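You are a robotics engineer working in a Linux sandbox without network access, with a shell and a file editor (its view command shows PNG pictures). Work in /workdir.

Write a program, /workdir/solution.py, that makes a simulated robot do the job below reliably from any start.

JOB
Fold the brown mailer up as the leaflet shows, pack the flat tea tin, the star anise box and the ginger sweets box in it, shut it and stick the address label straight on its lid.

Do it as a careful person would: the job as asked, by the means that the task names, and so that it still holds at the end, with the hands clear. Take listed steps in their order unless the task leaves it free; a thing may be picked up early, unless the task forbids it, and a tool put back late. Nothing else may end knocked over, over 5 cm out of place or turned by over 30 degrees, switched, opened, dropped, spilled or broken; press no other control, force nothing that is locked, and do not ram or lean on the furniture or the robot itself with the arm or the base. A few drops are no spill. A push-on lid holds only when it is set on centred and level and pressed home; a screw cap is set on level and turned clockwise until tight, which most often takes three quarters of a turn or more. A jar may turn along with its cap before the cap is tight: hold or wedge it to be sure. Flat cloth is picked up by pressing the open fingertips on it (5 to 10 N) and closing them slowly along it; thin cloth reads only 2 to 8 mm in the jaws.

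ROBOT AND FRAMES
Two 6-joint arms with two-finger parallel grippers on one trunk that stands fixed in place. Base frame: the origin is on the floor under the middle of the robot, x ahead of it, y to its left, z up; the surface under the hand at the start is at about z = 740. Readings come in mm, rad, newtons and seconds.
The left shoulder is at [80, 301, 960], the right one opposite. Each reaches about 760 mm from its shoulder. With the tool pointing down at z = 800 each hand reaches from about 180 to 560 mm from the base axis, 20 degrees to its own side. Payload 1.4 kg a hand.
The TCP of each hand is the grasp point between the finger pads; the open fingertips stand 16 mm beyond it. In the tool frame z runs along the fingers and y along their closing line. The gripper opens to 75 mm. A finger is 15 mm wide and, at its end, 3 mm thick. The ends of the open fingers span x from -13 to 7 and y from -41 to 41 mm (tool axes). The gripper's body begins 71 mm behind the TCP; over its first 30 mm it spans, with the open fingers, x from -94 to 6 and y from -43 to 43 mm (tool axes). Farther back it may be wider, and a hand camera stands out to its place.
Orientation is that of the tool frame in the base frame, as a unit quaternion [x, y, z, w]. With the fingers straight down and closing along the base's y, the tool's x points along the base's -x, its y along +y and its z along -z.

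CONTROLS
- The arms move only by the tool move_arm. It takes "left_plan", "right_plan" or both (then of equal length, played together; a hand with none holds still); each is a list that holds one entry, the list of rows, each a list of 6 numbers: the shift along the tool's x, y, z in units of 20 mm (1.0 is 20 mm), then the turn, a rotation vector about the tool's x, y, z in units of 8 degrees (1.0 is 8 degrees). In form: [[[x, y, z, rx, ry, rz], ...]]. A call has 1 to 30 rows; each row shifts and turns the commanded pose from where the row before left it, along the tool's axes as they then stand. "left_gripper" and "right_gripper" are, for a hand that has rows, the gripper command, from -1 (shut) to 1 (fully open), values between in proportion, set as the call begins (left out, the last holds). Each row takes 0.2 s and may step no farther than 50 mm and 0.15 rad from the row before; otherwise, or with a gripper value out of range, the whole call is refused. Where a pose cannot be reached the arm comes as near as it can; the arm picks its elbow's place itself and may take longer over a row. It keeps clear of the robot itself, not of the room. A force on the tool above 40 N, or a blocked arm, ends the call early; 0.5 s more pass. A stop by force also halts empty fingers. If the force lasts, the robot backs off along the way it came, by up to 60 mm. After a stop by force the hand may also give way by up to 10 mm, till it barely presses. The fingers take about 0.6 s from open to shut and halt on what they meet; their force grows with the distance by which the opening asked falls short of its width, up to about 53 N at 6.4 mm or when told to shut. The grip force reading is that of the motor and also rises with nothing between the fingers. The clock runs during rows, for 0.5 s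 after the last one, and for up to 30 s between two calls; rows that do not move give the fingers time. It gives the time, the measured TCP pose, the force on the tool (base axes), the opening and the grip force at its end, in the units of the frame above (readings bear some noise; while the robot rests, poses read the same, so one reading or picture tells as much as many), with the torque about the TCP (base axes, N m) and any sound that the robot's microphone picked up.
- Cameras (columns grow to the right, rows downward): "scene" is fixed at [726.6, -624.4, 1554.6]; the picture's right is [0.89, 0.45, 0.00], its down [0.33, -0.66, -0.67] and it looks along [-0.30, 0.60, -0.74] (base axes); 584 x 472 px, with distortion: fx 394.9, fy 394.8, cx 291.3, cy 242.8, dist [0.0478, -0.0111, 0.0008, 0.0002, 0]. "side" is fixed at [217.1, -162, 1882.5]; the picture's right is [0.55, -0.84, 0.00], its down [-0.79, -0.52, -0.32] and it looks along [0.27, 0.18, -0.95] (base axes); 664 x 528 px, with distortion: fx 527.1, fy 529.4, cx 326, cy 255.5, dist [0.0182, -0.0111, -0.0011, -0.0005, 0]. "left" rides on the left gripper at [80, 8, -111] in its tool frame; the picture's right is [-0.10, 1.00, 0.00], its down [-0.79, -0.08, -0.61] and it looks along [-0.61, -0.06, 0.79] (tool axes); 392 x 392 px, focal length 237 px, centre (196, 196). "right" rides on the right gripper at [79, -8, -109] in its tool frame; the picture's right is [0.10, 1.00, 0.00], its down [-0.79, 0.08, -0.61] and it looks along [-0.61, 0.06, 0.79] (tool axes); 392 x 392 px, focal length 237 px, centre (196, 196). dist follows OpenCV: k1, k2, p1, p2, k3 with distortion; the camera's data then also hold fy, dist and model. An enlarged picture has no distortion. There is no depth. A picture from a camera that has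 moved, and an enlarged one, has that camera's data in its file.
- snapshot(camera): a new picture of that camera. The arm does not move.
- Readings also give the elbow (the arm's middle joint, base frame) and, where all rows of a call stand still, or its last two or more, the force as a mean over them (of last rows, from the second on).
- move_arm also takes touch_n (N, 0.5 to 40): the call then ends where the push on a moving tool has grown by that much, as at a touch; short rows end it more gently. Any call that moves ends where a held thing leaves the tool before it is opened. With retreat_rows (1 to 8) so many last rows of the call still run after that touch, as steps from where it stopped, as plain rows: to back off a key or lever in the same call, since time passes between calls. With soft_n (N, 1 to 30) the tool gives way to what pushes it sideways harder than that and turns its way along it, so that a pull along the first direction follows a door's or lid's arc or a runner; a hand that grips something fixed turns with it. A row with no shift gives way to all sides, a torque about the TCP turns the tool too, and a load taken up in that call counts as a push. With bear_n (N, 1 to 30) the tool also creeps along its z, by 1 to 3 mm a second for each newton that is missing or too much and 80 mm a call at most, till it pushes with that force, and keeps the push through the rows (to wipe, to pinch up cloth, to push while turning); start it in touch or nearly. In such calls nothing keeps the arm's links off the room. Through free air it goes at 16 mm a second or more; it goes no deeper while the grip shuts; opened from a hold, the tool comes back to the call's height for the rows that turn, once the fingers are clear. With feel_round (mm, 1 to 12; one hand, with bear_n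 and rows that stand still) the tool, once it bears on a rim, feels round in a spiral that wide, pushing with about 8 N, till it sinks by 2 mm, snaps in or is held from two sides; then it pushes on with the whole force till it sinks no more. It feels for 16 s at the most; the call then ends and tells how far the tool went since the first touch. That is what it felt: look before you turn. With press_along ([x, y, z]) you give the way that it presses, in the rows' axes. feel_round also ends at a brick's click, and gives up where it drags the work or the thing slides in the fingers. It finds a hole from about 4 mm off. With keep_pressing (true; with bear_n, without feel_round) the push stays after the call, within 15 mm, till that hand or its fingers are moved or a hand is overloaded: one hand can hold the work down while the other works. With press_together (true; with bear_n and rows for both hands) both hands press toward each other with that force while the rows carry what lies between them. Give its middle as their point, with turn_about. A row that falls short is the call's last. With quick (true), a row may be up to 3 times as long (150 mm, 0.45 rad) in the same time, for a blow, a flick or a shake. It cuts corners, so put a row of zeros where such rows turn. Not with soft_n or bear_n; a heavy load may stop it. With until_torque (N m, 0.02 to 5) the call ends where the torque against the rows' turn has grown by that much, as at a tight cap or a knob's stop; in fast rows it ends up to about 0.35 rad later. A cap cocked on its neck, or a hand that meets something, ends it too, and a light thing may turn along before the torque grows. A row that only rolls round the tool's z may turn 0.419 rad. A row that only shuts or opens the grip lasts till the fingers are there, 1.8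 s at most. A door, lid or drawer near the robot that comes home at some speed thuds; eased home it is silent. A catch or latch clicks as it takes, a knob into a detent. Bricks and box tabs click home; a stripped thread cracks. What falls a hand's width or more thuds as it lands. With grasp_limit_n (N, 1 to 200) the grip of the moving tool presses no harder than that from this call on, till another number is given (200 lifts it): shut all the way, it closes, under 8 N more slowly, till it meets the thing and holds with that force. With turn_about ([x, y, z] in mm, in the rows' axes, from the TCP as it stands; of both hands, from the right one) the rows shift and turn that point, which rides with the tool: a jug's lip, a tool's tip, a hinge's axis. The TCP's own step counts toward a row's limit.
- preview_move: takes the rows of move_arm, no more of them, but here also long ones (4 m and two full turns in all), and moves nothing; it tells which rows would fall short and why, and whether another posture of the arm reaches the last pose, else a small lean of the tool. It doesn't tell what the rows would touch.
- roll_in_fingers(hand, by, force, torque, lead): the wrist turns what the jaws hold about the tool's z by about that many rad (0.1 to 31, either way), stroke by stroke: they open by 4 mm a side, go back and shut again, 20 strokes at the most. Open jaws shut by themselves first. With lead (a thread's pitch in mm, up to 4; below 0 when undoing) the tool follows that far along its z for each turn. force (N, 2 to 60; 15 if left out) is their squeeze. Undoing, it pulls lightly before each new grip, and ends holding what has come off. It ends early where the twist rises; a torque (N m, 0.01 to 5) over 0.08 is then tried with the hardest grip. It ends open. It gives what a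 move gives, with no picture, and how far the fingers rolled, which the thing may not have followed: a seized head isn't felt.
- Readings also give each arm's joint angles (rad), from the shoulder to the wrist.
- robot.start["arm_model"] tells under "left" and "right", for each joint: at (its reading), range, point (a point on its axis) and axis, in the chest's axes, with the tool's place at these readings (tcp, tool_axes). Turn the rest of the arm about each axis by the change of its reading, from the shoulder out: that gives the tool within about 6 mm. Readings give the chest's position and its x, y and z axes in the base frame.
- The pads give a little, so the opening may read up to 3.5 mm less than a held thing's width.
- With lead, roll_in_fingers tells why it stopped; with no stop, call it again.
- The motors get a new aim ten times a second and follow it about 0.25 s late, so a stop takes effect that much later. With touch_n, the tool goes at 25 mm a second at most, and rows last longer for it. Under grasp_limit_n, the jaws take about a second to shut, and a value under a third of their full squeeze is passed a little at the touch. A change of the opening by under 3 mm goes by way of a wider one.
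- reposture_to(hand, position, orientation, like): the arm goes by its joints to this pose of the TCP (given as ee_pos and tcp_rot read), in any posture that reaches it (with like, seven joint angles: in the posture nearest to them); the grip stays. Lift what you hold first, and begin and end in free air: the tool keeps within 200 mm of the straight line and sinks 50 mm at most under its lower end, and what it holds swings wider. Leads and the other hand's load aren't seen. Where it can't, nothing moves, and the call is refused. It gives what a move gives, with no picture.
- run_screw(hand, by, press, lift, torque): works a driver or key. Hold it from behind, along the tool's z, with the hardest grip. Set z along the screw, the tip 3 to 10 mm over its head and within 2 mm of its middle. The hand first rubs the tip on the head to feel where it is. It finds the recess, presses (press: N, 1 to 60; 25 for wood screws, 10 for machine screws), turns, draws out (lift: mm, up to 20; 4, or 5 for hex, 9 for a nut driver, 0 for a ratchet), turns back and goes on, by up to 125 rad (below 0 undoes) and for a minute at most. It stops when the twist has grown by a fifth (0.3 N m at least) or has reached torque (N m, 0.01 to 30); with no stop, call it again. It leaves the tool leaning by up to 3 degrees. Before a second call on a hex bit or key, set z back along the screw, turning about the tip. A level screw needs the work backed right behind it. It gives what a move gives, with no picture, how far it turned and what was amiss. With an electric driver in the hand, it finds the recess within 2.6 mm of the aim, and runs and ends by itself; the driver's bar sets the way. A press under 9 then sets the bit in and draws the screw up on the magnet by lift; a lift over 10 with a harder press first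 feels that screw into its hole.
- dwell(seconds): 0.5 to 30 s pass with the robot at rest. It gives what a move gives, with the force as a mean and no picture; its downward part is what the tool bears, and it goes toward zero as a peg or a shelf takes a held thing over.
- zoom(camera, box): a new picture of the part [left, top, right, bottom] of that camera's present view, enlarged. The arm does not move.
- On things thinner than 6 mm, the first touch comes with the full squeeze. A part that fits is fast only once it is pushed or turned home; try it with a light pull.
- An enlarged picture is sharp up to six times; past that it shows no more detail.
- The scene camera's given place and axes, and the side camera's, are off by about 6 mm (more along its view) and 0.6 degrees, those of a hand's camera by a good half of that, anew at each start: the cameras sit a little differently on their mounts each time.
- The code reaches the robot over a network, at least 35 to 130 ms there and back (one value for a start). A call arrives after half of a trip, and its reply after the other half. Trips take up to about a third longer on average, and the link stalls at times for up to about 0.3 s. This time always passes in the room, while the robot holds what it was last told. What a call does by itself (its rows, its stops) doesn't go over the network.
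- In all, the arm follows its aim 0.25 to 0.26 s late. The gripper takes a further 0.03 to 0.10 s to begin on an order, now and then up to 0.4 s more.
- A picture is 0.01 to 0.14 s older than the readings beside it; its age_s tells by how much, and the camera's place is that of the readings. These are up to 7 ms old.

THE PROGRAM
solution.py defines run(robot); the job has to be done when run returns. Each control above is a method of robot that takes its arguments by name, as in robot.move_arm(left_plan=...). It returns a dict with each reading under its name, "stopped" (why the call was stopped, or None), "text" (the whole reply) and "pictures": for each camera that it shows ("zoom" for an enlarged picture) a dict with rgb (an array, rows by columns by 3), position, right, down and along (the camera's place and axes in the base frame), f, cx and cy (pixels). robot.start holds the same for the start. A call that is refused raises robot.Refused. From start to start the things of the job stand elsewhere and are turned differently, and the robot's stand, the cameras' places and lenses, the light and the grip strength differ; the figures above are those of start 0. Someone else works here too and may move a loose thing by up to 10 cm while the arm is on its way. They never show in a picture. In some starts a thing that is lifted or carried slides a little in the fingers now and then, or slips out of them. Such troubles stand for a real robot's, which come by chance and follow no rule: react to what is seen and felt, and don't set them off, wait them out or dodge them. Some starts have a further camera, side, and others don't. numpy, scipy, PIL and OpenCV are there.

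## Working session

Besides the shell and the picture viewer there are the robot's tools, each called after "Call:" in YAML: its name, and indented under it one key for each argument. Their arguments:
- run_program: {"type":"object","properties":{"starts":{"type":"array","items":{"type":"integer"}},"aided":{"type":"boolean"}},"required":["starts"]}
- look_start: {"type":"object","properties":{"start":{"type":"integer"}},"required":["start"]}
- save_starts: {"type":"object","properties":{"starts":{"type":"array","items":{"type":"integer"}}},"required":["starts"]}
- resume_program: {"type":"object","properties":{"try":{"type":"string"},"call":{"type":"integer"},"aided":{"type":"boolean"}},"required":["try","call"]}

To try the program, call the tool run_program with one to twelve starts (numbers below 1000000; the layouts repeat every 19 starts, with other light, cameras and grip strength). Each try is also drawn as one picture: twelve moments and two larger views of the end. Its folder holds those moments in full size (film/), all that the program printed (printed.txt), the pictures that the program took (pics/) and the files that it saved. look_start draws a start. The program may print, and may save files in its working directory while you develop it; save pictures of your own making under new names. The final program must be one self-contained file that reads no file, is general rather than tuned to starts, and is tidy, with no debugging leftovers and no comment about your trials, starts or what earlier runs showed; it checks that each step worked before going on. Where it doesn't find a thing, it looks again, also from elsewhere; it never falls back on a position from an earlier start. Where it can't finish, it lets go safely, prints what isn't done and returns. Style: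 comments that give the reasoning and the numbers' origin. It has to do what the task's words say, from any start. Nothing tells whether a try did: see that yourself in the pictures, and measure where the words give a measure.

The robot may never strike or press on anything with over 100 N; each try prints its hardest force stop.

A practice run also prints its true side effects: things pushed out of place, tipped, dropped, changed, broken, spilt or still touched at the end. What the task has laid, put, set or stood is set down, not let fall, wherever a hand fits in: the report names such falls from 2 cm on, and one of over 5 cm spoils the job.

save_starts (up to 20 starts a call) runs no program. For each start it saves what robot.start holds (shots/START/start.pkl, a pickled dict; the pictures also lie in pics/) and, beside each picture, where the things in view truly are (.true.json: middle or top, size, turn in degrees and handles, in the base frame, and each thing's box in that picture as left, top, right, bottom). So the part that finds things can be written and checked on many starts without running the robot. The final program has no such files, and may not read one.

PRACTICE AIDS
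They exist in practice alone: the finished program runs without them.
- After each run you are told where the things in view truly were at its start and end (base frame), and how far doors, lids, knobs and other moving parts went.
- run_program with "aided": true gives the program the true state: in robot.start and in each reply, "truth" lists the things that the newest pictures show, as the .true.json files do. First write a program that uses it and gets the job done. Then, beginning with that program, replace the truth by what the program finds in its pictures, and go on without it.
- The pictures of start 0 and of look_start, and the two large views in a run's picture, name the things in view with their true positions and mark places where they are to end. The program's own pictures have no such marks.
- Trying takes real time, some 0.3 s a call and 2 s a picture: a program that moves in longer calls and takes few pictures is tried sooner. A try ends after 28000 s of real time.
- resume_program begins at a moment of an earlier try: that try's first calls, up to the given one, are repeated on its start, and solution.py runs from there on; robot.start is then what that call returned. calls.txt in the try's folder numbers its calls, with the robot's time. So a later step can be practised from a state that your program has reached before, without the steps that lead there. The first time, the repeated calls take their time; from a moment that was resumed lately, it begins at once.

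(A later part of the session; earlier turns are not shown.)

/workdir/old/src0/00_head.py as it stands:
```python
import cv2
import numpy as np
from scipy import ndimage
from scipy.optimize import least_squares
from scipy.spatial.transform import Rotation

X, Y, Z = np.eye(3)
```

Call:
run_program:
  starts: [39,41,47,50,56,45,49]
  aided: true

```text
start 39: the program ran to its end; ended at 1335 s after 573 calls; force stops 0; side effects: none; picture: runs/052_start39/film.png
truly, at the start (base frame, mm): brown mailer middle [340.0, 54.0, 741.0], turned -105.0 degrees; flat tea tin middle [249.0, 297.0, 748.0], turned 73.0 degrees; brown mailer inside top [344.0, 53.0, 743.0], turned -105.0 degrees; star anise box middle [394.0, 399.0, 748.0], turned 59.0 degrees; ginger sweets box middle [534.0, 285.0, 748.0], turned 117.0 degrees; address label middle [298.0, -366.0, 815.0], turned -94.0 degrees; brown mailer left inner wall middle [392.0, 251.0, 741.0], turned to 0.0 degrees (shut 90.0, open 0.0); brown mailer left wall top middle [382.0, 215.0, 741.0], turned to 0.0 degrees (shut 90.0, open 0.0); brown mailer right front ear middle [221.0, -35.0, 741.0], turned to -0.0 degrees (shut 90.0, open 0.0); brown mailer right outer wall middle [307.0, -69.0, 741.0], turned to -0.0 degrees (shut 90.0, open 0.0); brown mailer front wall middle [250.0, 78.0, 741.0], turned to 0.0 degrees (shut 90.0, open 0.0); brown mailer right wall top middle [297.0, -106.0, 741.0], turned to 0.0 degrees (shut 90.0, open 0.0); brown mailer left outer wall middle [372.0, 178.0, 741.0], turned to -0.0 degrees (shut 90.0, open 0.0); brown mailer left front ear middle [280.0, 190.0, 741.0], turned to -0.0 degrees (shut 90.0, open 0.0); brown mailer right inner wall middle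 [288.0, -142.0, 741.0], turned to 0.0 degrees (shut 90.0, open 0.0); brown mailer right back ear middle [399.0, -82.0, 741.0], turned to 0.0 degrees (shut 90.0, open 0.0)
truly, at the end (base frame, mm): brown mailer middle [416.0, 105.0, 741.0], turned -82.0 degrees; flat tea tin middle [414.0, 107.0, 767.0], turned 98.0 degrees; brown mailer inside top [420.0, 105.0, 743.0], turned -82.0 degrees; star anise box middle [409.0, 136.0, 751.0], turned 98.0 degrees; ginger sweets box middle [418.0, 78.0, 751.0], turned 98.0 degrees; address label middle [417.0, 83.0, 810.0], turned -82.0 degrees; brown mailer left wall top middle [403.0, 194.0, 811.0], turned to 86.9 degrees (shut 90.0, open 0.0); brown mailer right wall top middle [429.0, 15.0, 811.0], turned to 80.6 degrees (shut 90.0, open 0.0); brown mailer left front ear middle [371.0, 189.0, 775.0], turned to 89.5 degrees (shut 90.0, open 0.0); brown mailer left lid wing middle [406.0, 187.0, 782.0], turned to 89.2 degrees (shut 90.0, open 0.0); brown mailer left outer wall middle [403.0, 197.0, 776.0], turned to 89.6 degrees (shut 90.0, open 0.0); brown mailer left inner wall middle [404.0, 190.0, 777.0], turned to 92.5 degrees (shut 90.0, open 0.0); brown mailer right front ear middle [396.0, 11.0, 775.0], turned to 89.5 degrees (shut 90.0, open 0.0); brown mailer right lid wing middle [429.0, 23.0, 782.0], turned to 89.2 degrees (shut 90.0, open 0.0); brown mailer right outer wall middle [429.0, 12.0, 776.0], turned to 89.7 degrees (shut 90.0, open 0.0); brown mailer left back ear middle [435.0, 198.0, 774.0], turned to 89.5 degrees (shut 90.0, open 0.0)
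truly, parts that move: brown mailer left inner wall turns from 90 (shut) to 0 (open) degrees: 0 at the start, -0.1 to 106.2 on the way, 92.5 at the end; brown mailer left wall top turns from 90 (shut) to 0 (open) degrees: 0 at the start, 0 to 98.1 on the way, 86.9 at the end; brown mailer right front ear turns from 90 (shut) to 0 (open) degrees: -0 at the start, -18.9 to 141.2 on the way, 89.5 at the end; brown mailer right outer wall turns from 90 (shut) to 0 (open) degrees: -0 at the start, -0 to 90.4 on the way, 89.7 at the end; brown mailer front wall turns from 90 (shut) to 0 (open) degrees: 0 at the start, 0 to 144.7 on the way, 89.1 at the end; brown mailer right wall top turns from 90 (shut) to 0 (open) degrees: 0 at the start, 0 to 98.3 on the way, 80.6 at the end; brown mailer left outer wall turns from 90 (shut) to 0 (open) degrees: -0 at the start, -0 to 90.4 on the way, 89.6 at the end; brown mailer left front ear turns from 90 (shut) to 0 (open) degrees: -0 at the start, -18.9 to 146.3 on the way, 89.5 at the end
tag 231737-8606 hold 1 creep 20.0
#571 look: box 416,105,741 y-82
#572 == stick_label t=1334:
#573 == end t=1335: box 416,105,741 y-82 back=91 flap=88 front=89 LBear=90 LFear=90 Lliner=92 Lrim=87 Lwall=90 Lwing=89 lid=91 RBear=90 RFear=90 Rliner=99 Rrim=81 Rwall=90 Rwing=89
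 real 2994 cpu 89

start 41: the program ran to its end; ended at 1130 s after 554 calls; force stops 0; side effects: none; picture: runs/052_start41/film.png
truly, at the start (base frame, mm): brown mailer middle [358.0, -37.0, 741.0], turned -121.0 degrees; flat tea tin middle [669.0, 366.0, 748.0], turned -148.0 degrees; brown mailer inside top [361.0, -39.0, 743.0], turned -121.0 degrees; star anise box middle [335.0, 222.0, 748.0], turned -156.0 degrees; ginger sweets box middle [485.0, 285.0, 748.0], turned -82.0 degrees; address label middle [328.0, -391.0, 815.0], turned -99.0 degrees; brown mailer right outer wall middle [293.0, -147.0, 741.0], turned to -0.0 degrees (shut 90.0, open 0.0); brown mailer right wall top middle [273.0, -180.0, 741.0], turned to 0.0 degrees (shut 90.0, open 0.0); brown mailer right back ear middle [378.0, -184.0, 741.0], turned to 0.0 degrees (shut 90.0, open 0.0); brown mailer right front ear middle [219.0, -90.0, 741.0], turned to -0.0 degrees (shut 90.0, open 0.0); brown mailer right inner wall middle [255.0, -212.0, 741.0], turned to 0.0 degrees (shut 90.0, open 0.0); brown mailer back wall middle [439.0, -85.0, 741.0], turned to -0.0 degrees (shut 90.0, open 0.0); brown mailer front wall middle [278.0, 10.0, 741.0], turned to 0.0 degrees (shut 90.0, open 0.0); brown mailer right lid wing middle [463.0, -225.0, 741.0], turned to 0.0 degrees (shut 90.0, open 0.0); brown mailer lid middle [518.0, -132.0, 741.0], turned to -0.0 degrees (shut 90.0, open 0.0); brown mailer left outer wall middle [423.0, 73.0, 741.0], turned to -0.0 degrees (shut 90.0, open 0.0)
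truly, at the end (base frame, mm): brown mailer middle [258.0, 80.0, 741.0], turned -66.0 degrees; flat tea tin middle [267.0, 84.0, 767.0], turned -66.0 degrees; star anise box middle [250.0, 110.0, 751.0], turned -65.0 degrees; ginger sweets box middle [274.0, 54.0, 751.0], turned -65.0 degrees; address label middle [328.0, -391.0, 815.0], turned -99.0 degrees; label feeder middle [366.0, -396.0, 777.0], turned -99.0 degrees; brown mailer left lid wing middle [227.0, 157.0, 842.0], turned to 87.6 degrees (shut 90.0, open 0.0); brown mailer left wall top middle [221.0, 162.0, 811.0], turned to 81.4 degrees (shut 90.0, open 0.0); brown mailer lid middle [280.0, 90.0, 857.0], turned to 34.8 degrees (shut 90.0, open 0.0); brown mailer tuck flap middle [221.0, 64.0, 911.0], turned to 40.0 degrees (shut 90.0, open 0.0); brown mailer left back ear middle [250.0, 175.0, 774.0], turned to 89.5 degrees (shut 90.0, open 0.0); brown mailer left outer wall middle [220.0, 165.0, 776.0], turned to 89.7 degrees (shut 90.0, open 0.0); brown mailer left front ear middle [191.0, 149.0, 775.0], turned to 89.5 degrees (shut 90.0, open 0.0); brown mailer back wall middle [311.0, 104.0, 776.0], turned to 91.1 degrees (shut 90.0, open 0.0); brown mailer right lid wing middle [294.0, 5.0, 842.0], turned to 88.2 degrees (shut 90.0, open 0.0); brown mailer front wall middle [204.0, 56.0, 776.0], turned to 90.1 degrees (shut 90.0, open 0.0)
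truly, parts that move: brown mailer right outer wall turns from 90 (shut) to 0 (open) degrees: -0 at the start, -0 to 90.4 on the way, 89.7 at the end; brown mailer right wall top turns from 90 (shut) to 0 (open) degrees: 0 at the start, 0 to 97.8 on the way, 80.3 at the end; brown mailer right back ear turns from 90 (shut) to 0 (open) degrees: 0 at the start, -23.9 to 142.5 on the way, 89.5 at the end; brown mailer right front ear turns from 90 (shut) to 0 (open) degrees: -0 at the start, -10.6 to 144 on the way, 89.5 at the end; brown mailer right inner wall turns from 90 (shut) to 0 (open) degrees: 0 at the start, 0 to 110 on the way, 99.1 at the end; brown mailer back wall turns from 90 (shut) to 0 (open) degrees: -0 at the start, -0.4 to 107 on the way, 91.1 at the end; brown mailer front wall turns from 90 (shut) to 0 (open) degrees: 0 at the start, 0 to 141.5 on the way, 90.1 at the end; brown mailer right lid wing turns from 90 (shut) to 0 (open) degrees: 0 at the start, 0 to 149.1 on the way, 88.2 at the end
tag 231738-1048 hold 0 creep 8.0
    r take the label cost max 60.3 at 6, mean 14.0
TROUBLE stick_label the right hand has no room to take the label ['take_label', 'best', 'checked']
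#554 == end t=1130: box 258,80,741 y-66 back=91 flap=40 front=90 LBear=90 LFear=90 Lliner=98 Lrim=81 Lwall=90 Lwing=88 lid=35 RBear=90 RFear=90 Rliner=99 Rrim=80 Rwall=90 Rwing=88
 real 2384 cpu 89

start 47: the program ran to its end; ended at 395 s after 197 calls; force stops 0; side effects: parcel front is still touched; picture: runs/052_start47/film.png
truly, at the start (base frame, mm): brown mailer middle [420.0, -100.0, 741.0], turned -52.0 degrees; flat tea tin middle [385.0, 172.0, 748.0], turned -117.0 degrees; brown mailer inside top [423.0, -98.0, 743.0], turned -52.0 degrees; star anise box middle [449.0, 340.0, 748.0], turned 46.0 degrees; ginger sweets box middle [513.0, 212.0, 748.0], turned 125.0 degrees; address label middle [355.0, -408.0, 815.0], turned -52.0 degrees; brown mailer front wall middle [346.0, -158.0, 741.0], turned to 0.0 degrees (shut 90.0, open 0.0); brown mailer left front ear middle [275.0, -66.0, 741.0], turned to -0.0 degrees (shut 90.0, open 0.0); brown mailer left outer wall middle [341.0, 0.0, 741.0], turned to -0.0 degrees (shut 90.0, open 0.0); brown mailer right front ear middle [419.0, -249.0, 741.0], turned to -0.0 degrees (shut 90.0, open 0.0); brown mailer left wall top middle [317.0, 30.0, 741.0], turned to -0.0 degrees (shut 90.0, open 0.0); brown mailer right outer wall middle [499.0, -201.0, 741.0], turned to -0.0 degrees (shut 90.0, open 0.0); brown mailer left inner wall middle [294.0, 59.0, 741.0], turned to 0.0 degrees (shut 90.0, open 0.0); brown mailer back wall middle [493.0, -42.0, 741.0], turned to -0.0 degrees (shut 90.0, open 0.0); label feeder middle [385.0, -385.0, 777.0], turned -52.0 degrees; brown mailer left back ear middle [420.0, 48.0, 741.0], turned to 0.0 degrees (shut 90.0, open 0.0)
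truly, at the end (base frame, mm): brown mailer middle [407.0, 80.0, 755.0], turned -80.0 degrees; flat tea tin middle [339.0, 443.0, 748.0], turned -64.0 degrees; brown mailer inside top [410.0, 80.0, 757.0], turned -80.0 degrees; star anise box middle [519.0, 382.0, 748.0], turned 100.0 degrees; ginger sweets box middle [459.0, 484.0, 748.0], turned 114.0 degrees; address label middle [355.0, -408.0, 815.0], turned -52.0 degrees; brown mailer front wall middle [316.0, 65.0, 743.0], turned to 14.7 degrees (shut 90.0, open 0.0); brown mailer left lid wing middle [566.0, 215.0, 800.0], turned to 13.7 degrees (shut 90.0, open 0.0); brown mailer left front ear middle [298.0, 179.0, 743.0], turned to 0.0 degrees (shut 90.0, open 0.0); brown mailer tuck flap middle [670.0, 124.0, 814.0], turned to 0.1 degrees (shut 90.0, open 0.0); brown mailer lid middle [585.0, 110.0, 794.0], turned to 0.4 degrees (shut 90.0, open 0.0); brown mailer left outer wall middle [385.0, 206.0, 755.0], turned to 0.7 degrees (shut 90.0, open 0.0); brown mailer right front ear middle [337.0, -50.0, 743.0], turned to 0.0 degrees (shut 90.0, open 0.0); brown mailer left wall top middle [379.0, 243.0, 755.0], turned to 0.2 degrees (shut 90.0, open 0.0); brown mailer left back ear middle [476.0, 209.0, 775.0], turned to 0.3 degrees (shut 90.0, open 0.0); brown mailer right outer wall middle [428.0, -46.0, 755.0], turned to 0.1 degrees (shut 90.0, open 0.0)
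truly, parts that move: brown mailer front wall turns from 90 (shut) to 0 (open) degrees: 0 at the start, 0 to 50.7 on the way, 14.7 at the end; brown mailer left front ear turns from 90 (shut) to 0 (open) degrees: -0 at the start, -0 to -0 on the way, 0 at the end; brown mailer left outer wall turns from 90 (shut) to 0 (open) degrees: -0 at the start, -0 to 0.7 on the way, 0.7 at the end; brown mailer right front ear turns from 90 (shut) to 0 (open) degrees: -0 at the start, -0 to -0 on the way, 0 at the end; brown mailer left wall top turns from 90 (shut) to 0 (open) degrees: -0 at the start, -0.1 to 0.2 on the way, 0.2 at the end; brown mailer right outer wall turns from 90 (shut) to 0 (open) degrees: -0 at the start, -0 to 0.1 on the way, 0.1 at the end; brown mailer left inner wall turns from 90 (shut) to 0 (open) degrees: 0 at the start, 0 to 0.1 on the way, 0.1 at the end; brown mailer back wall turns from 90 (shut) to 0 (open) degrees: -0 at the start, -0.4 to 8.6 on the way, -0.4 at the end
tag 231738-1553 hold 0 creep 8.0
  #196 right hand out of reach, approached as far as the arm can: row 1 (row 1: the arm would meet the robot's body; short by 16.0 mm and 0.105 rad)
TROUBLE raise_walls the right hand found no way to [292. -64. 997.] ['fold_back', 'look', 'park', 'aim_camera', 'travel']
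#197 == end t=395: box 407,80,755 y-80 tilt13 front=15 Lwing=14
 real 695 cpu 28

start 50: the program ran to its end; ended at 1265 s after 554 calls; force stops 0; side effects: none; picture: runs/052_start50/film.png
truly, at the start (base frame, mm): brown mailer middle [344.0, 92.0, 741.0], turned -97.0 degrees; flat tea tin middle [301.0, 560.0, 748.0], turned -135.0 degrees; brown mailer inside top [348.0, 91.0, 743.0], turned -97.0 degrees; star anise box middle [436.0, 432.0, 748.0], turned 154.0 degrees; ginger sweets box middle [563.0, 283.0, 748.0], turned 60.0 degrees; address label middle [409.0, -266.0, 815.0], turned -65.0 degrees; brown mailer right front ear middle [239.0, -13.0, 741.0], turned to -0.0 degrees (shut 90.0, open 0.0); brown mailer right outer wall middle [329.0, -36.0, 741.0], turned to -0.0 degrees (shut 90.0, open 0.0); brown mailer right wall top middle [325.0, -73.0, 741.0], turned to 0.0 degrees (shut 90.0, open 0.0); brown mailer right inner wall middle [320.0, -110.0, 741.0], turned to 0.0 degrees (shut 90.0, open 0.0); brown mailer front wall middle [252.0, 102.0, 741.0], turned to 0.0 degrees (shut 90.0, open 0.0); brown mailer right back ear middle [422.0, -35.0, 741.0], turned to 0.0 degrees (shut 90.0, open 0.0); brown mailer back wall middle [437.0, 81.0, 741.0], turned to -0.0 degrees (shut 90.0, open 0.0); brown mailer left inner wall middle [368.0, 293.0, 741.0], turned to 0.0 degrees (shut 90.0, open 0.0); brown mailer left wall top middle [364.0, 256.0, 741.0], turned to 0.0 degrees (shut 90.0, open 0.0); brown mailer right lid wing middle [516.0, -37.0, 741.0], turned to 0.0 degrees (shut 90.0, open 0.0)
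truly, at the end (base frame, mm): brown mailer middle [461.0, 111.0, 741.0], turned -81.0 degrees; flat tea tin middle [451.0, 111.0, 767.0], turned 99.0 degrees; brown mailer inside top [465.0, 112.0, 743.0], turned -81.0 degrees; star anise box middle [449.0, 141.0, 751.0], turned 99.0 degrees; ginger sweets box middle [460.0, 82.0, 751.0], turned 99.0 degrees; address label middle [409.0, -266.0, 815.0], turned -65.0 degrees; label feeder middle [444.0, -250.0, 777.0], turned -65.0 degrees; brown mailer tuck flap middle [392.0, 100.0, 870.0], turned to 37.8 degrees (shut 90.0, open 0.0); brown mailer left lid wing middle [444.0, 192.0, 820.0], turned to 88.5 degrees (shut 90.0, open 0.0); brown mailer left wall top middle [447.0, 200.0, 811.0], turned to 80.9 degrees (shut 90.0, open 0.0); brown mailer left front ear middle [416.0, 195.0, 774.0], turned to 89.5 degrees (shut 90.0, open 0.0); brown mailer left outer wall middle [447.0, 203.0, 776.0], turned to 89.7 degrees (shut 90.0, open 0.0); brown mailer left inner wall middle [448.0, 196.0, 778.0], turned to 98.4 degrees (shut 90.0, open 0.0); brown mailer lid middle [470.0, 112.0, 841.0], turned to 56.2 degrees (shut 90.0, open 0.0); brown mailer left back ear middle [479.0, 205.0, 774.0], turned to 89.5 degrees (shut 90.0, open 0.0); brown mailer front wall middle [403.0, 102.0, 776.0], turned to 91.1 degrees (shut 90.0, open 0.0)
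truly, parts that move: brown mailer right front ear turns from 90 (shut) to 0 (open) degrees: -0 at the start, -14.6 to 146.9 on the way, 89.5 at the end; brown mailer right outer wall turns from 90 (shut) to 0 (open) degrees: -0 at the start, -0.1 to 90.4 on the way, 89.7 at the end; brown mailer right wall top turns from 90 (shut) to 0 (open) degrees: 0 at the start, 0 to 96.3 on the way, 81.7 at the end; brown mailer right inner wall turns from 90 (shut) to 0 (open) degrees: 0 at the start, 0 to 105.8 on the way, 97.7 at the end; brown mailer front wall turns from 90 (shut) to 0 (open) degrees: 0 at the start, 0 to 143.3 on the way, 91.1 at the end; brown mailer right back ear turns from 90 (shut) to 0 (open) degrees: 0 at the start, -22.3 to 142.7 on the way, 89.5 at the end; brown mailer back wall turns from 90 (shut) to 0 (open) degrees: -0 at the start, -0.4 to 106.9 on the way, 91.1 at the end; brown mailer left inner wall turns from 90 (shut) to 0 (open) degrees: 0 at the start, 0 to 107.6 on the way, 98.4 at the end
tag 231737-1446 hold 1 creep 20.0
    r take the label cost max 22.4 at 7, mean 3.0
TROUBLE stick_label the right hand has no room to take the label ['take_label', 'best', 'checked']
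#554 == end t=1265: box 461,111,741 y-81 back=91 flap=38 front=91 LBear=90 LFear=90 Lliner=98 Lrim=81 Lwall=90 Lwing=88 lid=56 RBear=90 RFear=90 Rliner=98 Rrim=82 Rwall=90 Rwing=91
 real 2894 cpu 86

start 56: the program ran to its end; ended at 886 s after 370 calls; force stops 0; side effects: parcel front is still touched; picture: runs/052_start56/film.png
truly, at the start (base frame, mm): brown mailer middle [496.0, 230.0, 741.0], turned 164.0 degrees; flat tea tin middle [309.0, 488.0, 748.0], turned -35.0 degrees; brown mailer inside top [495.0, 226.0, 743.0], turned 164.0 degrees; star anise box middle [415.0, 584.0, 748.0], turned 31.0 degrees; ginger sweets box middle [548.0, 422.0, 748.0], turned -14.0 degrees; address label middle [504.0, -234.0, 815.0], turned -108.0 degrees; brown mailer right lid wing middle [340.0, 82.0, 741.0], turned to 0.0 degrees (shut 90.0, open 0.0); brown mailer right front ear middle [410.0, 351.0, 741.0], turned to -0.0 degrees (shut 90.0, open 0.0); brown mailer right inner wall middle [301.0, 287.0, 741.0], turned to 0.0 degrees (shut 90.0, open 0.0); brown mailer right wall top middle [337.0, 276.0, 741.0], turned to 0.0 degrees (shut 90.0, open 0.0); brown mailer tuck flap middle [419.0, -33.0, 741.0], turned to -0.0 degrees (shut 90.0, open 0.0); brown mailer right outer wall middle [373.0, 266.0, 741.0], turned to -0.0 degrees (shut 90.0, open 0.0); brown mailer lid middle [444.0, 52.0, 741.0], turned to -0.0 degrees (shut 90.0, open 0.0); brown mailer right back ear middle [358.0, 174.0, 741.0], turned to 0.0 degrees (shut 90.0, open 0.0); brown mailer back wall middle [470.0, 140.0, 741.0], turned to -0.0 degrees (shut 90.0, open 0.0); brown mailer front wall middle [522.0, 319.0, 741.0], turned to 0.0 degrees (shut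 90.0, open 0.0)
truly, at the end (base frame, mm): brown mailer middle [405.0, 115.0, 748.0], turned -81.0 degrees; flat tea tin middle [559.0, 426.0, 748.0], turned -77.0 degrees; brown mailer inside top [409.0, 116.0, 750.0], turned -81.0 degrees; star anise box middle [415.0, 584.0, 748.0], turned 31.0 degrees; ginger sweets box middle [295.0, 606.0, 748.0], turned -39.0 degrees; address label middle [504.0, -234.0, 815.0], turned -108.0 degrees; brown mailer front wall middle [347.0, 104.0, 783.0], turned to 90.6 degrees (shut 90.0, open 0.0); brown mailer right front ear middle [387.0, 19.0, 774.0], turned to 88.8 degrees (shut 90.0, open 0.0); brown mailer right outer wall middle [424.0, -11.0, 742.0], turned to 5.8 degrees (shut 90.0, open 0.0); brown mailer left front ear middle [360.0, 197.0, 788.0], turned to 88.7 degrees (shut 90.0, open 0.0); brown mailer back wall middle [479.0, 124.0, 779.0], turned to 63.5 degrees (shut 90.0, open 0.0); brown mailer right wall top middle [430.0, -48.0, 743.0], turned to 0.9 degrees (shut 90.0, open 0.0); brown mailer right back ear middle [488.0, 9.0, 773.0], turned to 18.5 degrees (shut 90.0, open 0.0); brown mailer right inner wall middle [435.0, -85.0, 746.0], turned to 0.9 degrees (shut 90.0, open 0.0); brown mailer left outer wall middle [386.0, 241.0, 758.0], turned to 0.5 degrees (shut 90.0, open 0.0); brown mailer lid middle [521.0, 124.0, 861.0], turned to -0.6 degrees (shut 90.0, open 0.0)
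truly, parts that move: brown mailer right lid wing turns from 90 (shut) to 0 (open) degrees: 0 at the start, -1.2 to 0.2 on the way, -1 at the end; brown mailer right front ear turns from 90 (shut) to 0 (open) degrees: -0 at the start, -11.5 to 149.5 on the way, 88.8 at the end; brown mailer right inner wall turns from 90 (shut) to 0 (open) degrees: 0 at the start, 0 to 1.1 on the way, 0.9 at the end; brown mailer right wall top turns from 90 (shut) to 0 (open) degrees: 0 at the start, -0.2 to 1.1 on the way, 0.9 at the end; brown mailer tuck flap turns from 90 (shut) to 0 (open) degrees: -0 at the start, -0 to 0.3 on the way, 0.2 at the end; brown mailer right outer wall turns from 90 (shut) to 0 (open) degrees: -0 at the start, -0.6 to 11.1 on the way, 5.8 at the end; brown mailer lid turns from 90 (shut) to 0 (open) degrees: -0 at the start, -2.9 to 8.2 on the way, -0.6 at the end; brown mailer right back ear turns from 90 (shut) to 0 (open) degrees: 0 at the start, -23.8 to 43.3 on the way, 18.5 at the end
tag 231737-3252 hold 0 creep 20.0
    l fold the left liner cost max 97.3 at 0, mean 14.0
TROUBLE fold_left the left hand has no room to fold the left liner ['raise_side', 'crease', 'sweep', 'stroke', 'checked']
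#370 == end t=886: box 405,115,748 y-81 tilt4 back=64 front=91 LBear=6 LFear=89 Lwing=10 RBear=18 RFear=89 Rwall=6 Rwing=-1
 real 1897 cpu 66

start 45: the program ran to its end; ended at 928 s after 436 calls; force stops 0; side effects: none; picture: runs/052_start45/film.png
truly, at the start (base frame, mm): brown mailer middle [458.0, 29.0, 741.0], turned -120.0 degrees; flat tea tin middle [430.0, 321.0, 748.0], turned -175.0 degrees; brown mailer inside top [461.0, 27.0, 743.0], turned -120.0 degrees; star anise box middle [531.0, 455.0, 748.0], turned 111.0 degrees; ginger sweets box middle [657.0, 446.0, 748.0], turned -27.0 degrees; address label middle [507.0, -356.0, 815.0], turned -69.0 degrees; label feeder middle [542.0, -343.0, 777.0], turned -69.0 degrees; brown mailer left front ear middle [437.0, 176.0, 741.0], turned to -0.0 degrees (shut 90.0, open 0.0); brown mailer right inner wall middle [356.0, -146.0, 741.0], turned to 0.0 degrees (shut 90.0, open 0.0); brown mailer front wall middle [377.0, 76.0, 741.0], turned to 0.0 degrees (shut 90.0, open 0.0); brown mailer right wall top middle [375.0, -114.0, 741.0], turned to 0.0 degrees (shut 90.0, open 0.0); brown mailer left outer wall middle [522.0, 140.0, 741.0], turned to -0.0 degrees (shut 90.0, open 0.0); brown mailer left wall top middle [541.0, 173.0, 741.0], turned to 0.0 degrees (shut 90.0, open 0.0); brown mailer left inner wall middle [560.0, 205.0, 741.0], turned to 0.0 degrees (shut 90.0, open 0.0); brown mailer right outer wall middle [394.0, -81.0, 741.0], turned to -0.0 degrees (shut 90.0, open 0.0); brown mailer right back ear middle [479.0, -118.0, 741.0], turned to 0.0 degrees (shut 90.0, open 0.0)
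truly, at the end (base frame, mm): brown mailer middle [420.0, 100.0, 741.0], turned -81.0 degrees; flat tea tin middle [350.0, 432.0, 748.0], turned 117.0 degrees; brown mailer inside top [424.0, 101.0, 743.0], turned -81.0 degrees; star anise box middle [531.0, 455.0, 748.0], turned 111.0 degrees; ginger sweets box middle [657.0, 446.0, 748.0], turned -27.0 degrees; address label middle [507.0, -356.0, 815.0], turned -69.0 degrees; brown mailer right wall top middle [434.0, 11.0, 811.0], turned to 80.2 degrees (shut 90.0, open 0.0); brown mailer right lid wing middle [504.0, 5.0, 868.0], turned to 0.1 degrees (shut 90.0, open 0.0); brown mailer right front ear middle [402.0, 6.0, 775.0], turned to 89.5 degrees (shut 90.0, open 0.0); brown mailer tuck flap middle [492.0, 112.0, 956.0], turned to 0.0 degrees (shut 90.0, open 0.0); brown mailer right outer wall middle [435.0, 8.0, 776.0], turned to 89.7 degrees (shut 90.0, open 0.0); brown mailer right inner wall middle [434.0, 15.0, 778.0], turned to 99.1 degrees (shut 90.0, open 0.0); brown mailer front wall middle [361.0, 91.0, 776.0], turned to 89.9 degrees (shut 90.0, open 0.0); brown mailer left lid wing middle [464.0, 216.0, 868.0], turned to 10.5 degrees (shut 90.0, open 0.0); brown mailer lid middle [486.0, 111.0, 868.0], turned to 0.8 degrees (shut 90.0, open 0.0); brown mailer right back ear middle [469.0, 17.0, 777.0], turned to 89.5 degrees (shut 90.0, open 0.0)
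truly, parts that move: brown mailer left front ear turns from 90 (shut) to 0 (open) degrees: -0 at the start, -14 to 144.8 on the way, 89.5 at the end; brown mailer right inner wall turns from 90 (shut) to 0 (open) degrees: 0 at the start, -0.1 to 109.7 on the way, 99.1 at the end; brown mailer front wall turns from 90 (shut) to 0 (open) degrees: 0 at the start, 0 to 143 on the way, 89.9 at the end; brown mailer right wall top turns from 90 (shut) to 0 (open) degrees: 0 at the start, 0 to 97.6 on the way, 80.2 at the end; brown mailer left outer wall turns from 90 (shut) to 0 (open) degrees: -0 at the start, -0 to 90.4 on the way, 89.6 at the end; brown mailer left wall top turns from 90 (shut) to 0 (open) degrees: 0 at the start, 0 to 99.2 on the way, 82.5 at the end; brown mailer left inner wall turns from 90 (shut) to 0 (open) degrees: 0 at the start, 0 to 106.7 on the way, 96.9 at the end; brown mailer right outer wall turns from 90 (shut) to 0 (open) degrees: -0 at the start, -0.1 to 90.4 on the way, 89.7 at the end
tag 231737-2754 hold 1 creep 8.0
    found ginger err 4,8,-0 sh 95
TROUBLE pack_goods the left hand can't reach [651. 452. 813.] ['pack', 'transfer', 'take', 'travel']
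#436 == end t=928: box 420,100,741 y-81 back=86 front=90 LBear=90 LFear=90 Lliner=97 Lrim=82 Lwall=90 Lwing=10 RBear=90 RFear=90 Rliner=99 Rrim=80 Rwall=90
 real 2088 cpu 75

start 49: the program ran to its end; ended at 363 s after 169 calls; force stops 0; side effects: none; picture: runs/052_start49/film.png
truly, at the start (base frame, mm): brown mailer middle [459.0, 90.0, 742.0], turned -118.0 degrees; flat tea tin middle [569.0, 395.0, 748.0], turned 111.0 degrees; brown mailer inside top [462.0, 89.0, 743.0], turned -118.0 degrees; star anise box middle [414.0, 466.0, 748.0], turned 112.0 degrees; ginger sweets box middle [760.0, 323.0, 748.0], turned -29.0 degrees; address label middle [452.0, -264.0, 815.0], turned -110.0 degrees; brown mailer right front ear middle [322.0, 32.0, 741.0], turned to 0.0 degrees (shut 90.0, open 0.0); brown mailer right inner wall middle [362.0, -88.0, 742.0], turned to 0.0 degrees (shut 90.0, open 0.0); brown mailer right wall top middle [380.0, -55.0, 742.0], turned to -0.0 degrees (shut 90.0, open 0.0); brown mailer left front ear middle [433.0, 237.0, 742.0], turned to 0.0 degrees (shut 90.0, open 0.0); brown mailer right outer wall middle [398.0, -22.0, 742.0], turned to 0.0 degrees (shut 90.0, open 0.0); brown mailer front wall middle [377.0, 135.0, 742.0], turned to 0.0 degrees (shut 90.0, open 0.0); brown mailer left outer wall middle [520.0, 203.0, 742.0], turned to -0.0 degrees (shut 90.0, open 0.0); brown mailer left wall top middle [538.0, 236.0, 742.0], turned to 0.0 degrees (shut 90.0, open 0.0); brown mailer left inner wall middle [555.0, 269.0, 741.0], turned to 0.0 degrees (shut 90.0, open 0.0); brown mailer right back ear middle [484.0, -56.0, 742.0], turned to 0.0 degrees (shut 90.0, open 0.0)
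truly, at the end (base frame, mm): brown mailer middle [459.0, 90.0, 742.0], turned -118.0 degrees; flat tea tin middle [569.0, 395.0, 748.0], turned 111.0 degrees; brown mailer inside top [462.0, 89.0, 743.0], turned -118.0 degrees; star anise box middle [426.0, 471.0, 748.0], turned 113.0 degrees; ginger sweets box middle [743.0, 325.0, 748.0], turned -29.0 degrees; address label middle [452.0, -264.0, 815.0], turned -110.0 degrees; brown mailer right inner wall middle [362.0, -88.0, 742.0], turned to 0.0 degrees (shut 90.0, open 0.0); brown mailer right wall top middle [380.0, -55.0, 742.0], turned to -0.0 degrees (shut 90.0, open 0.0); brown mailer right front ear middle [322.0, 32.0, 741.0], turned to 0.0 degrees (shut 90.0, open 0.0); brown mailer right outer wall middle [398.0, -22.0, 742.0], turned to 0.0 degrees (shut 90.0, open 0.0); brown mailer left front ear middle [433.0, 237.0, 742.0], turned to 0.0 degrees (shut 90.0, open 0.0); brown mailer right back ear middle [484.0, -56.0, 742.0], turned to 0.0 degrees (shut 90.0, open 0.0); brown mailer front wall middle [377.0, 135.0, 742.0], turned to 0.0 degrees (shut 90.0, open 0.0); brown mailer left wall top middle [538.0, 236.0, 742.0], turned to 0.0 degrees (shut 90.0, open 0.0); brown mailer left outer wall middle [520.0, 203.0, 742.0], turned to -0.0 degrees (shut 90.0, open 0.0); brown mailer left inner wall middle [555.0, 269.0, 741.0], turned to 0.0 degrees (shut 90.0, open 0.0)
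truly, parts that move: brown mailer right front ear turns from 90 (shut) to 0 (open) degrees: 0 at the start, 0 to 0 on the way, 0 at the end; brown mailer right inner wall turns from 90 (shut) to 0 (open) degrees: 0 at the start, 0 to 0 on the way, 0 at the end; brown mailer right wall top turns from 90 (shut) to 0 (open) degrees: -0 at the start, -0 to -0 on the way, -0 at the end; brown mailer left front ear turns from 90 (shut) to 0 (open) degrees: 0 at the start, 0 to 0 on the way, 0 at the end; brown mailer right outer wall turns from 90 (shut) to 0 (open) degrees: 0 at the start, 0 to 0 on the way, 0 at the end; brown mailer front wall turns from 90 (shut) to 0 (open) degrees: 0 at the start, 0 to 0 on the way, 0 at the end; brown mailer left outer wall turns from 90 (shut) to 0 (open) degrees: -0 at the start, -0 to -0 on the way, -0 at the end; brown mailer left wall top turns from 90 (shut) to 0 (open) degrees: 0 at the start, 0 to 0 on the way, 0 at the end
tag 231738-2630 hold 1 creep 20.0
    found ginger err 2,1,4 sh 66
TROUBLE lay_out the ginger sweets box could not be picked up ['clear_table', 'transfer', 'take']
#169 == end t=363: box 459,90,742 y-118
 real 555 cpu 23
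```

```bash
cd /workdir; ls; wc -l src/*.py exp/*.py; ls runs | tail -20
```

```text
__pycache__
dry.py
dry2.py
ed.py
exp
lib.py
looks
looks_old
mk.sh
mont.py
old
pics
runs
shots
solution.py
src
st.py
start0
state
state_old
tr.py
v
zs.sh
    10 src/00_head.py
   118 src/10_geom.py
    76 src/20_mailer.py
   108 src/30_vision.py
    98 src/35_things.py
   106 src/40_arm.py
   132 src/45_room.py
   194 src/50_rig.py
   170 src/55_sight.py
   165 src/60_hands.py
   163 src/65_goods.py
   181 src/70_fold.py
    62 src/75_lid.py
    95 src/78_label.py
    67 src/80_job.py
    29 exp/a.py
    18 exp/b.py
    31 exp/base0.py
   150 exp/dev.py
    13 exp/e1.py
    28 exp/e2.py
     2 exp/e3.py
    26 exp/e4.py
    21 exp/e5.py
     9 exp/t.py
  2072 total
048_start47
048_start50
048_start54
048_start56
049_start39
049_start41
049_start45
049_start47
049_start49
049_start50
049_start54
049_start56
050_start50
052_start39
052_start41
052_start45
052_start47
052_start49
052_start50
052_start56
```

```bash
cd /workdir; cat src/00_head.py src/10_geom.py src/20_mailer.py
```

```text
import itertools

import cv2
import numpy as np
from scipy import ndimage
from scipy.optimize import least_squares
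from scipy.spatial import cKDTree
from scipy.spatial.transform import Rotation

X, Y, Z = np.eye(3)


# ---------------------------------------------------------------- poses (4 x 4 matrices, mm and degrees)

def unit(v):
    v = np.asarray(v, float)
    return v / np.linalg.norm(v)


def pose(position=(0, 0, 0), axes=np.eye(3)):
    T = np.zeros(np.broadcast_shapes(np.shape(position)[:-1], np.shape(axes)[:-2]) + (4, 4))
    T[..., :3, :3], T[..., :3, 3], T[..., 3, 3] = axes, position, 1
    return T


def spin(k, angles):
    """Rotations about the k-th axis by an array of angles (rad)."""
    R = np.zeros(np.shape(angles) + (3, 3))
    i, j = (k + 1) % 3, (k + 2) % 3
    R[..., k, k], R[..., i, i], R[..., j, i] = 1, np.cos(angles), np.sin(angles)
    R[..., j, j], R[..., i, j] = R[..., i, i], -R[..., j, i]
    return R


def turn(axis, degrees, about=(0, 0, 0)):
    R = cv2.Rodrigues(unit(axis) * np.radians(degrees))[0]
    return pose(np.asarray(about, float) - R @ about, R)


def twist(v):
    """The pose of a shift v[:3] (mm) and a rotation vector v[3:] (rad)."""
    return pose(v[:3], cv2.Rodrigues(np.array(v[3:6], float))[0])


def inverse(T):
    return pose(-T[:3, :3].T @ T[:3, 3], T[:3, :3].T)


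def apply(T, points):
    return np.asarray(points, float) @ T[:3, :3].T + T[:3, 3]


def rotvec(R):
    return Rotation.from_matrix(R[:3, :3]).as_rotvec()


def heading(v):
    return np.degrees(np.arctan2(v[1], v[0]))


def toward(degrees, rise=0.0):
    """The unit vector with this heading that rises by so many degrees."""
    a, e = np.radians([degrees, rise])
    return np.array([np.cos(a) * np.cos(e), np.sin(a) * np.cos(e), np.sin(e)])


def wrap(degrees, period=360):
    return (degrees + period / 2) % period - period / 2


def level_pose(x, y, z, yaw):
    return pose((x, y, z)) @ turn(Z, yaw)


def blend(A, B, t):
    D = inverse(A) @ B
    return A @ twist(t * np.r_[D[:3, 3], rotvec(D)])


def gap(A, B):
    """How far apart two poses are: mm, degrees."""
    D = inverse(A) @ B
    return np.linalg.norm(D[:3, 3]), np.degrees(np.linalg.norm(rotvec(D)))


# ---------------------------------------------------------------- the arm's linkage
# Lengths and ranges are those of robot.start["arm_model"]. The angles here are: swing about z, three
# pitches, the wrist's lean and its roll; the left and the right arm read them with mirrored signs.

UPPER_ARM, FOREARM, WRIST_LINK, ELBOW_CRANK = 264.0, 252.23, 74.0, 0.2402
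WRIST_TO_TCP = np.array([44.0, 0.0, 166.3])
SHOULDER_OUT, SHOULDER_Z = 20.0, 960.0
ARM_BASE = {"left": np.array([60.0, 300.0, 0.0]), "right": np.array([60.0, -300.0, 0.0])}
JOINT_LOW = np.array([-2.58, -1.536, 0.035, -1.536, -1.536, -2.059])
JOINT_HIGH = np.array([2.58, 2.059, 3.054, 1.536, 1.536, 2.059])
STRAIGHT_DOWN = np.diag([-1.0, 1.0, -1.0])


def linkage(side, q):
    """The tool's pose, and a point and the axis of each joint, for one set of joint angles or many."""
    swung = spin(2, q[..., 0])
    upper = swung @ spin(1, q[..., 1])
    fore = upper @ spin(1, q[..., 2] - ELBOW_CRANK)
    pitched = fore @ spin(1, q[..., 3] + ELBOW_CRANK - np.pi)
    R = pitched @ spin(0, q[..., 4]) @ spin(2, q[..., 5]) @ STRAIGHT_DOWN
    links = [SHOULDER_Z * swung[..., 2], SHOULDER_OUT * swung[..., 0], UPPER_ARM * upper[..., 2],
             FOREARM * fore[..., 2], -WRIST_LINK * pitched[..., 2], 0 * R[..., 2]]
    points = ARM_BASE[side] + np.cumsum(np.stack(links, -2), -2)
    axes = np.stack([swung[..., 2]] + 3 * [swung[..., 1]] + [pitched[..., 0], -R[..., 2]], -2)
    return pose(points[..., 5, :] + R @ WRIST_TO_TCP, R), points, axes


def joints_for(side, T):
    """The joint angles for tool poses, and the least room (degrees) that a joint has left; below 0 it is out of reach."""
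    x, y, z = np.moveaxis(T[..., :3, 3] - T[..., :3, :3] @ WRIST_TO_TCP - ARM_BASE[side], -1, 0)
    swing = np.arctan2(y, x)
    M = spin(2, -swing) @ T[..., :3, :3] @ STRAIGHT_DOWN
    pitch, roll = np.arctan2(M[..., 0, 2], M[..., 2, 2]), np.arctan2(M[..., 1, 0], M[..., 1, 1])
    lean = -np.arcsin(np.clip(M[..., 1, 2], -1, 1))
    r = np.hypot(x, y) - SHOULDER_OUT + WRIST_LINK * np.sin(pitch)
    h = z - SHOULDER_Z + WRIST_LINK * np.cos(pitch)
    cosine = (r * r + h * h - UPPER_ARM ** 2 - FOREARM ** 2) / (2 * UPPER_ARM * FOREARM)
    bend = np.arccos(np.clip(cosine, -1, 1))
    shoulder = np.pi / 2 - np.arctan2(h, r) - np.arctan2(FOREARM * np.sin(bend), UPPER_ARM + FOREARM * np.cos(bend))
    elbow = bend + ELBOW_CRANK
    q = np.stack([swing, shoulder, elbow, pitch + np.pi - shoulder - elbow, lean, roll], -1)
    stretch = bend - 0.15 - 3 * np.maximum(cosine - 1, 0)
    return q, np.degrees(np.minimum(np.minimum(q - JOINT_LOW, JOINT_HIGH - q).min(-1), stretch))


# ---------------------------------------------------------------- the mailer
# Its frame: the origin lies on the table under the middle of the floor panel, x runs to the right wall,
# y to the back wall. Outlines and creases are measured on an enlarged picture of the flat blank.

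TABLE_Z = 740.0
CARD = 2.8


def both_halves(half):
    return half + [(-x, y) for x, y in half[::-1] if x]


def cut_blank():
    """Each panel by name: its parent, a point on its crease, the crease's axis and its outline."""
    panels = {
        "floor": (None, None, None, both_halves([(93.3, -59.1), (93.3, 59.1)])),
        "front": ("floor", (0, -59.1), -X, both_halves(
            [(0, -117), (5.5, -118.5), (9.5, -122.5), (11, -127.9), (90.5, -127.9), (90.5, -59.1)])),
        "back": ("floor", (0, 59.1), X, both_halves([(90.5, 59.1), (90.5, 128.3)])),
        "lid": ("back", (0, 128.3), X, both_halves([(82.7, 128.3), (82.7, 242.8)])),
        "flap": ("lid", (0, 242.8), X, both_halves(
            [(77.3, 242.8), (77.3, 283.5), (75.6, 291.9), (70.9, 299.1), (63.7, 303.8), (55.3, 305.5)])),
    }
    ear = [(90.5, 62.3), (141, 62.3), (144.5, 65.7), (144.5, 110.2), (120, 123.9), (90.5, 126)]
    for s, side in ((1, "right"), (-1, "left")):
        for name, parent, crease, outline in (
                ("front ear", "front", 90.0, [(x, -y) for x, y in ear[::-1]]),
                ("back ear", "back", 90.0, ear),
                ("wall", "floor", 93.3, [(93.3, -60.5), (162.5, -60.5), (162.5, 60.5), (93.3, 60.5)]),
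                ("rim", side + " wall", 162.5, [(162.5, -56.5), (169.1, -56.3), (169.1, 56.3), (162.5, 56.5)]),
                ("liner", side + " rim", 169.1, [(169.1, -56.3), (235.7, -53.7), (235.7, 53.7), (169.1, 56.3)]),
                ("wing", "lid", 81.4, [(82.7, 130.6), (92, 132), (102, 136), (112, 142.5), (121.5, 151.5),
                                       (131, 163), (141.7, 179.5), (141.7, 215.3), (82.7, 236.3)])):
            panels[side + " " + name] = (parent, (s * crease, 0), -s * Y, [(s * x, y) for x, y in outline[::s]])
    return panels


PANELS = cut_blank()


def folded(angles):
    """For each panel the move from its place in the flat blank to its place at these crease angles."""
    moves = {"floor": np.eye(4)}
    for name, (parent, crease, axis, _) in PANELS.items():
        if parent:
            moves[name] = moves[parent] @ turn(axis, angles.get(name, 0.0), (*crease, CARD / 2))
    return moves


def panel_at(spot):
    return max(PANELS, key=lambda name: cv2.pointPolygonTest(np.array(PANELS[name][3], np.float32), np.array(spot, float), True))


def cut_edges(spacing=4.0):
    """Points along the flat blank's cut edge, on its upper face, and their outward normals."""
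    outlines = [np.array(p[3], np.float32) for p in PANELS.values()]
    points, normals = [], []
    for outline in outlines:
        for a, b in zip(outline, np.roll(outline, -1, 0)):
            n = int(round(np.linalg.norm(b - a) / spacing))
            outward = unit([b[1] - a[1], a[0] - b[0]])
            for t in (np.arange(n) + 0.5) / max(n, 1):
                p = a + t * (b - a)
                if all(cv2.pointPolygonTest(o, tuple(p + d * outward), False) < 0 for o in outlines for d in (1, 8)):
                    points.append((*p, CARD))
                    normals.append((*outward, 0))
    points, normals = np.array(points), np.array(normals)
    at_tab = (abs(points[:, 0]) > 235) & (abs(abs(points[:, 1]) - 31) < 14)
    return points[~at_tab], normals[~at_tab]


BLANK_EDGE = cut_edges()
PRESS_SPOTS = np.array([(x, y) for *_, outline in PANELS.values() for x in range(-225, 226, 15) for y in range(-120, 300, 15)
                        if cv2.pointPolygonTest(np.array(outline, np.float32), (x, y), True) > 16], float)
```

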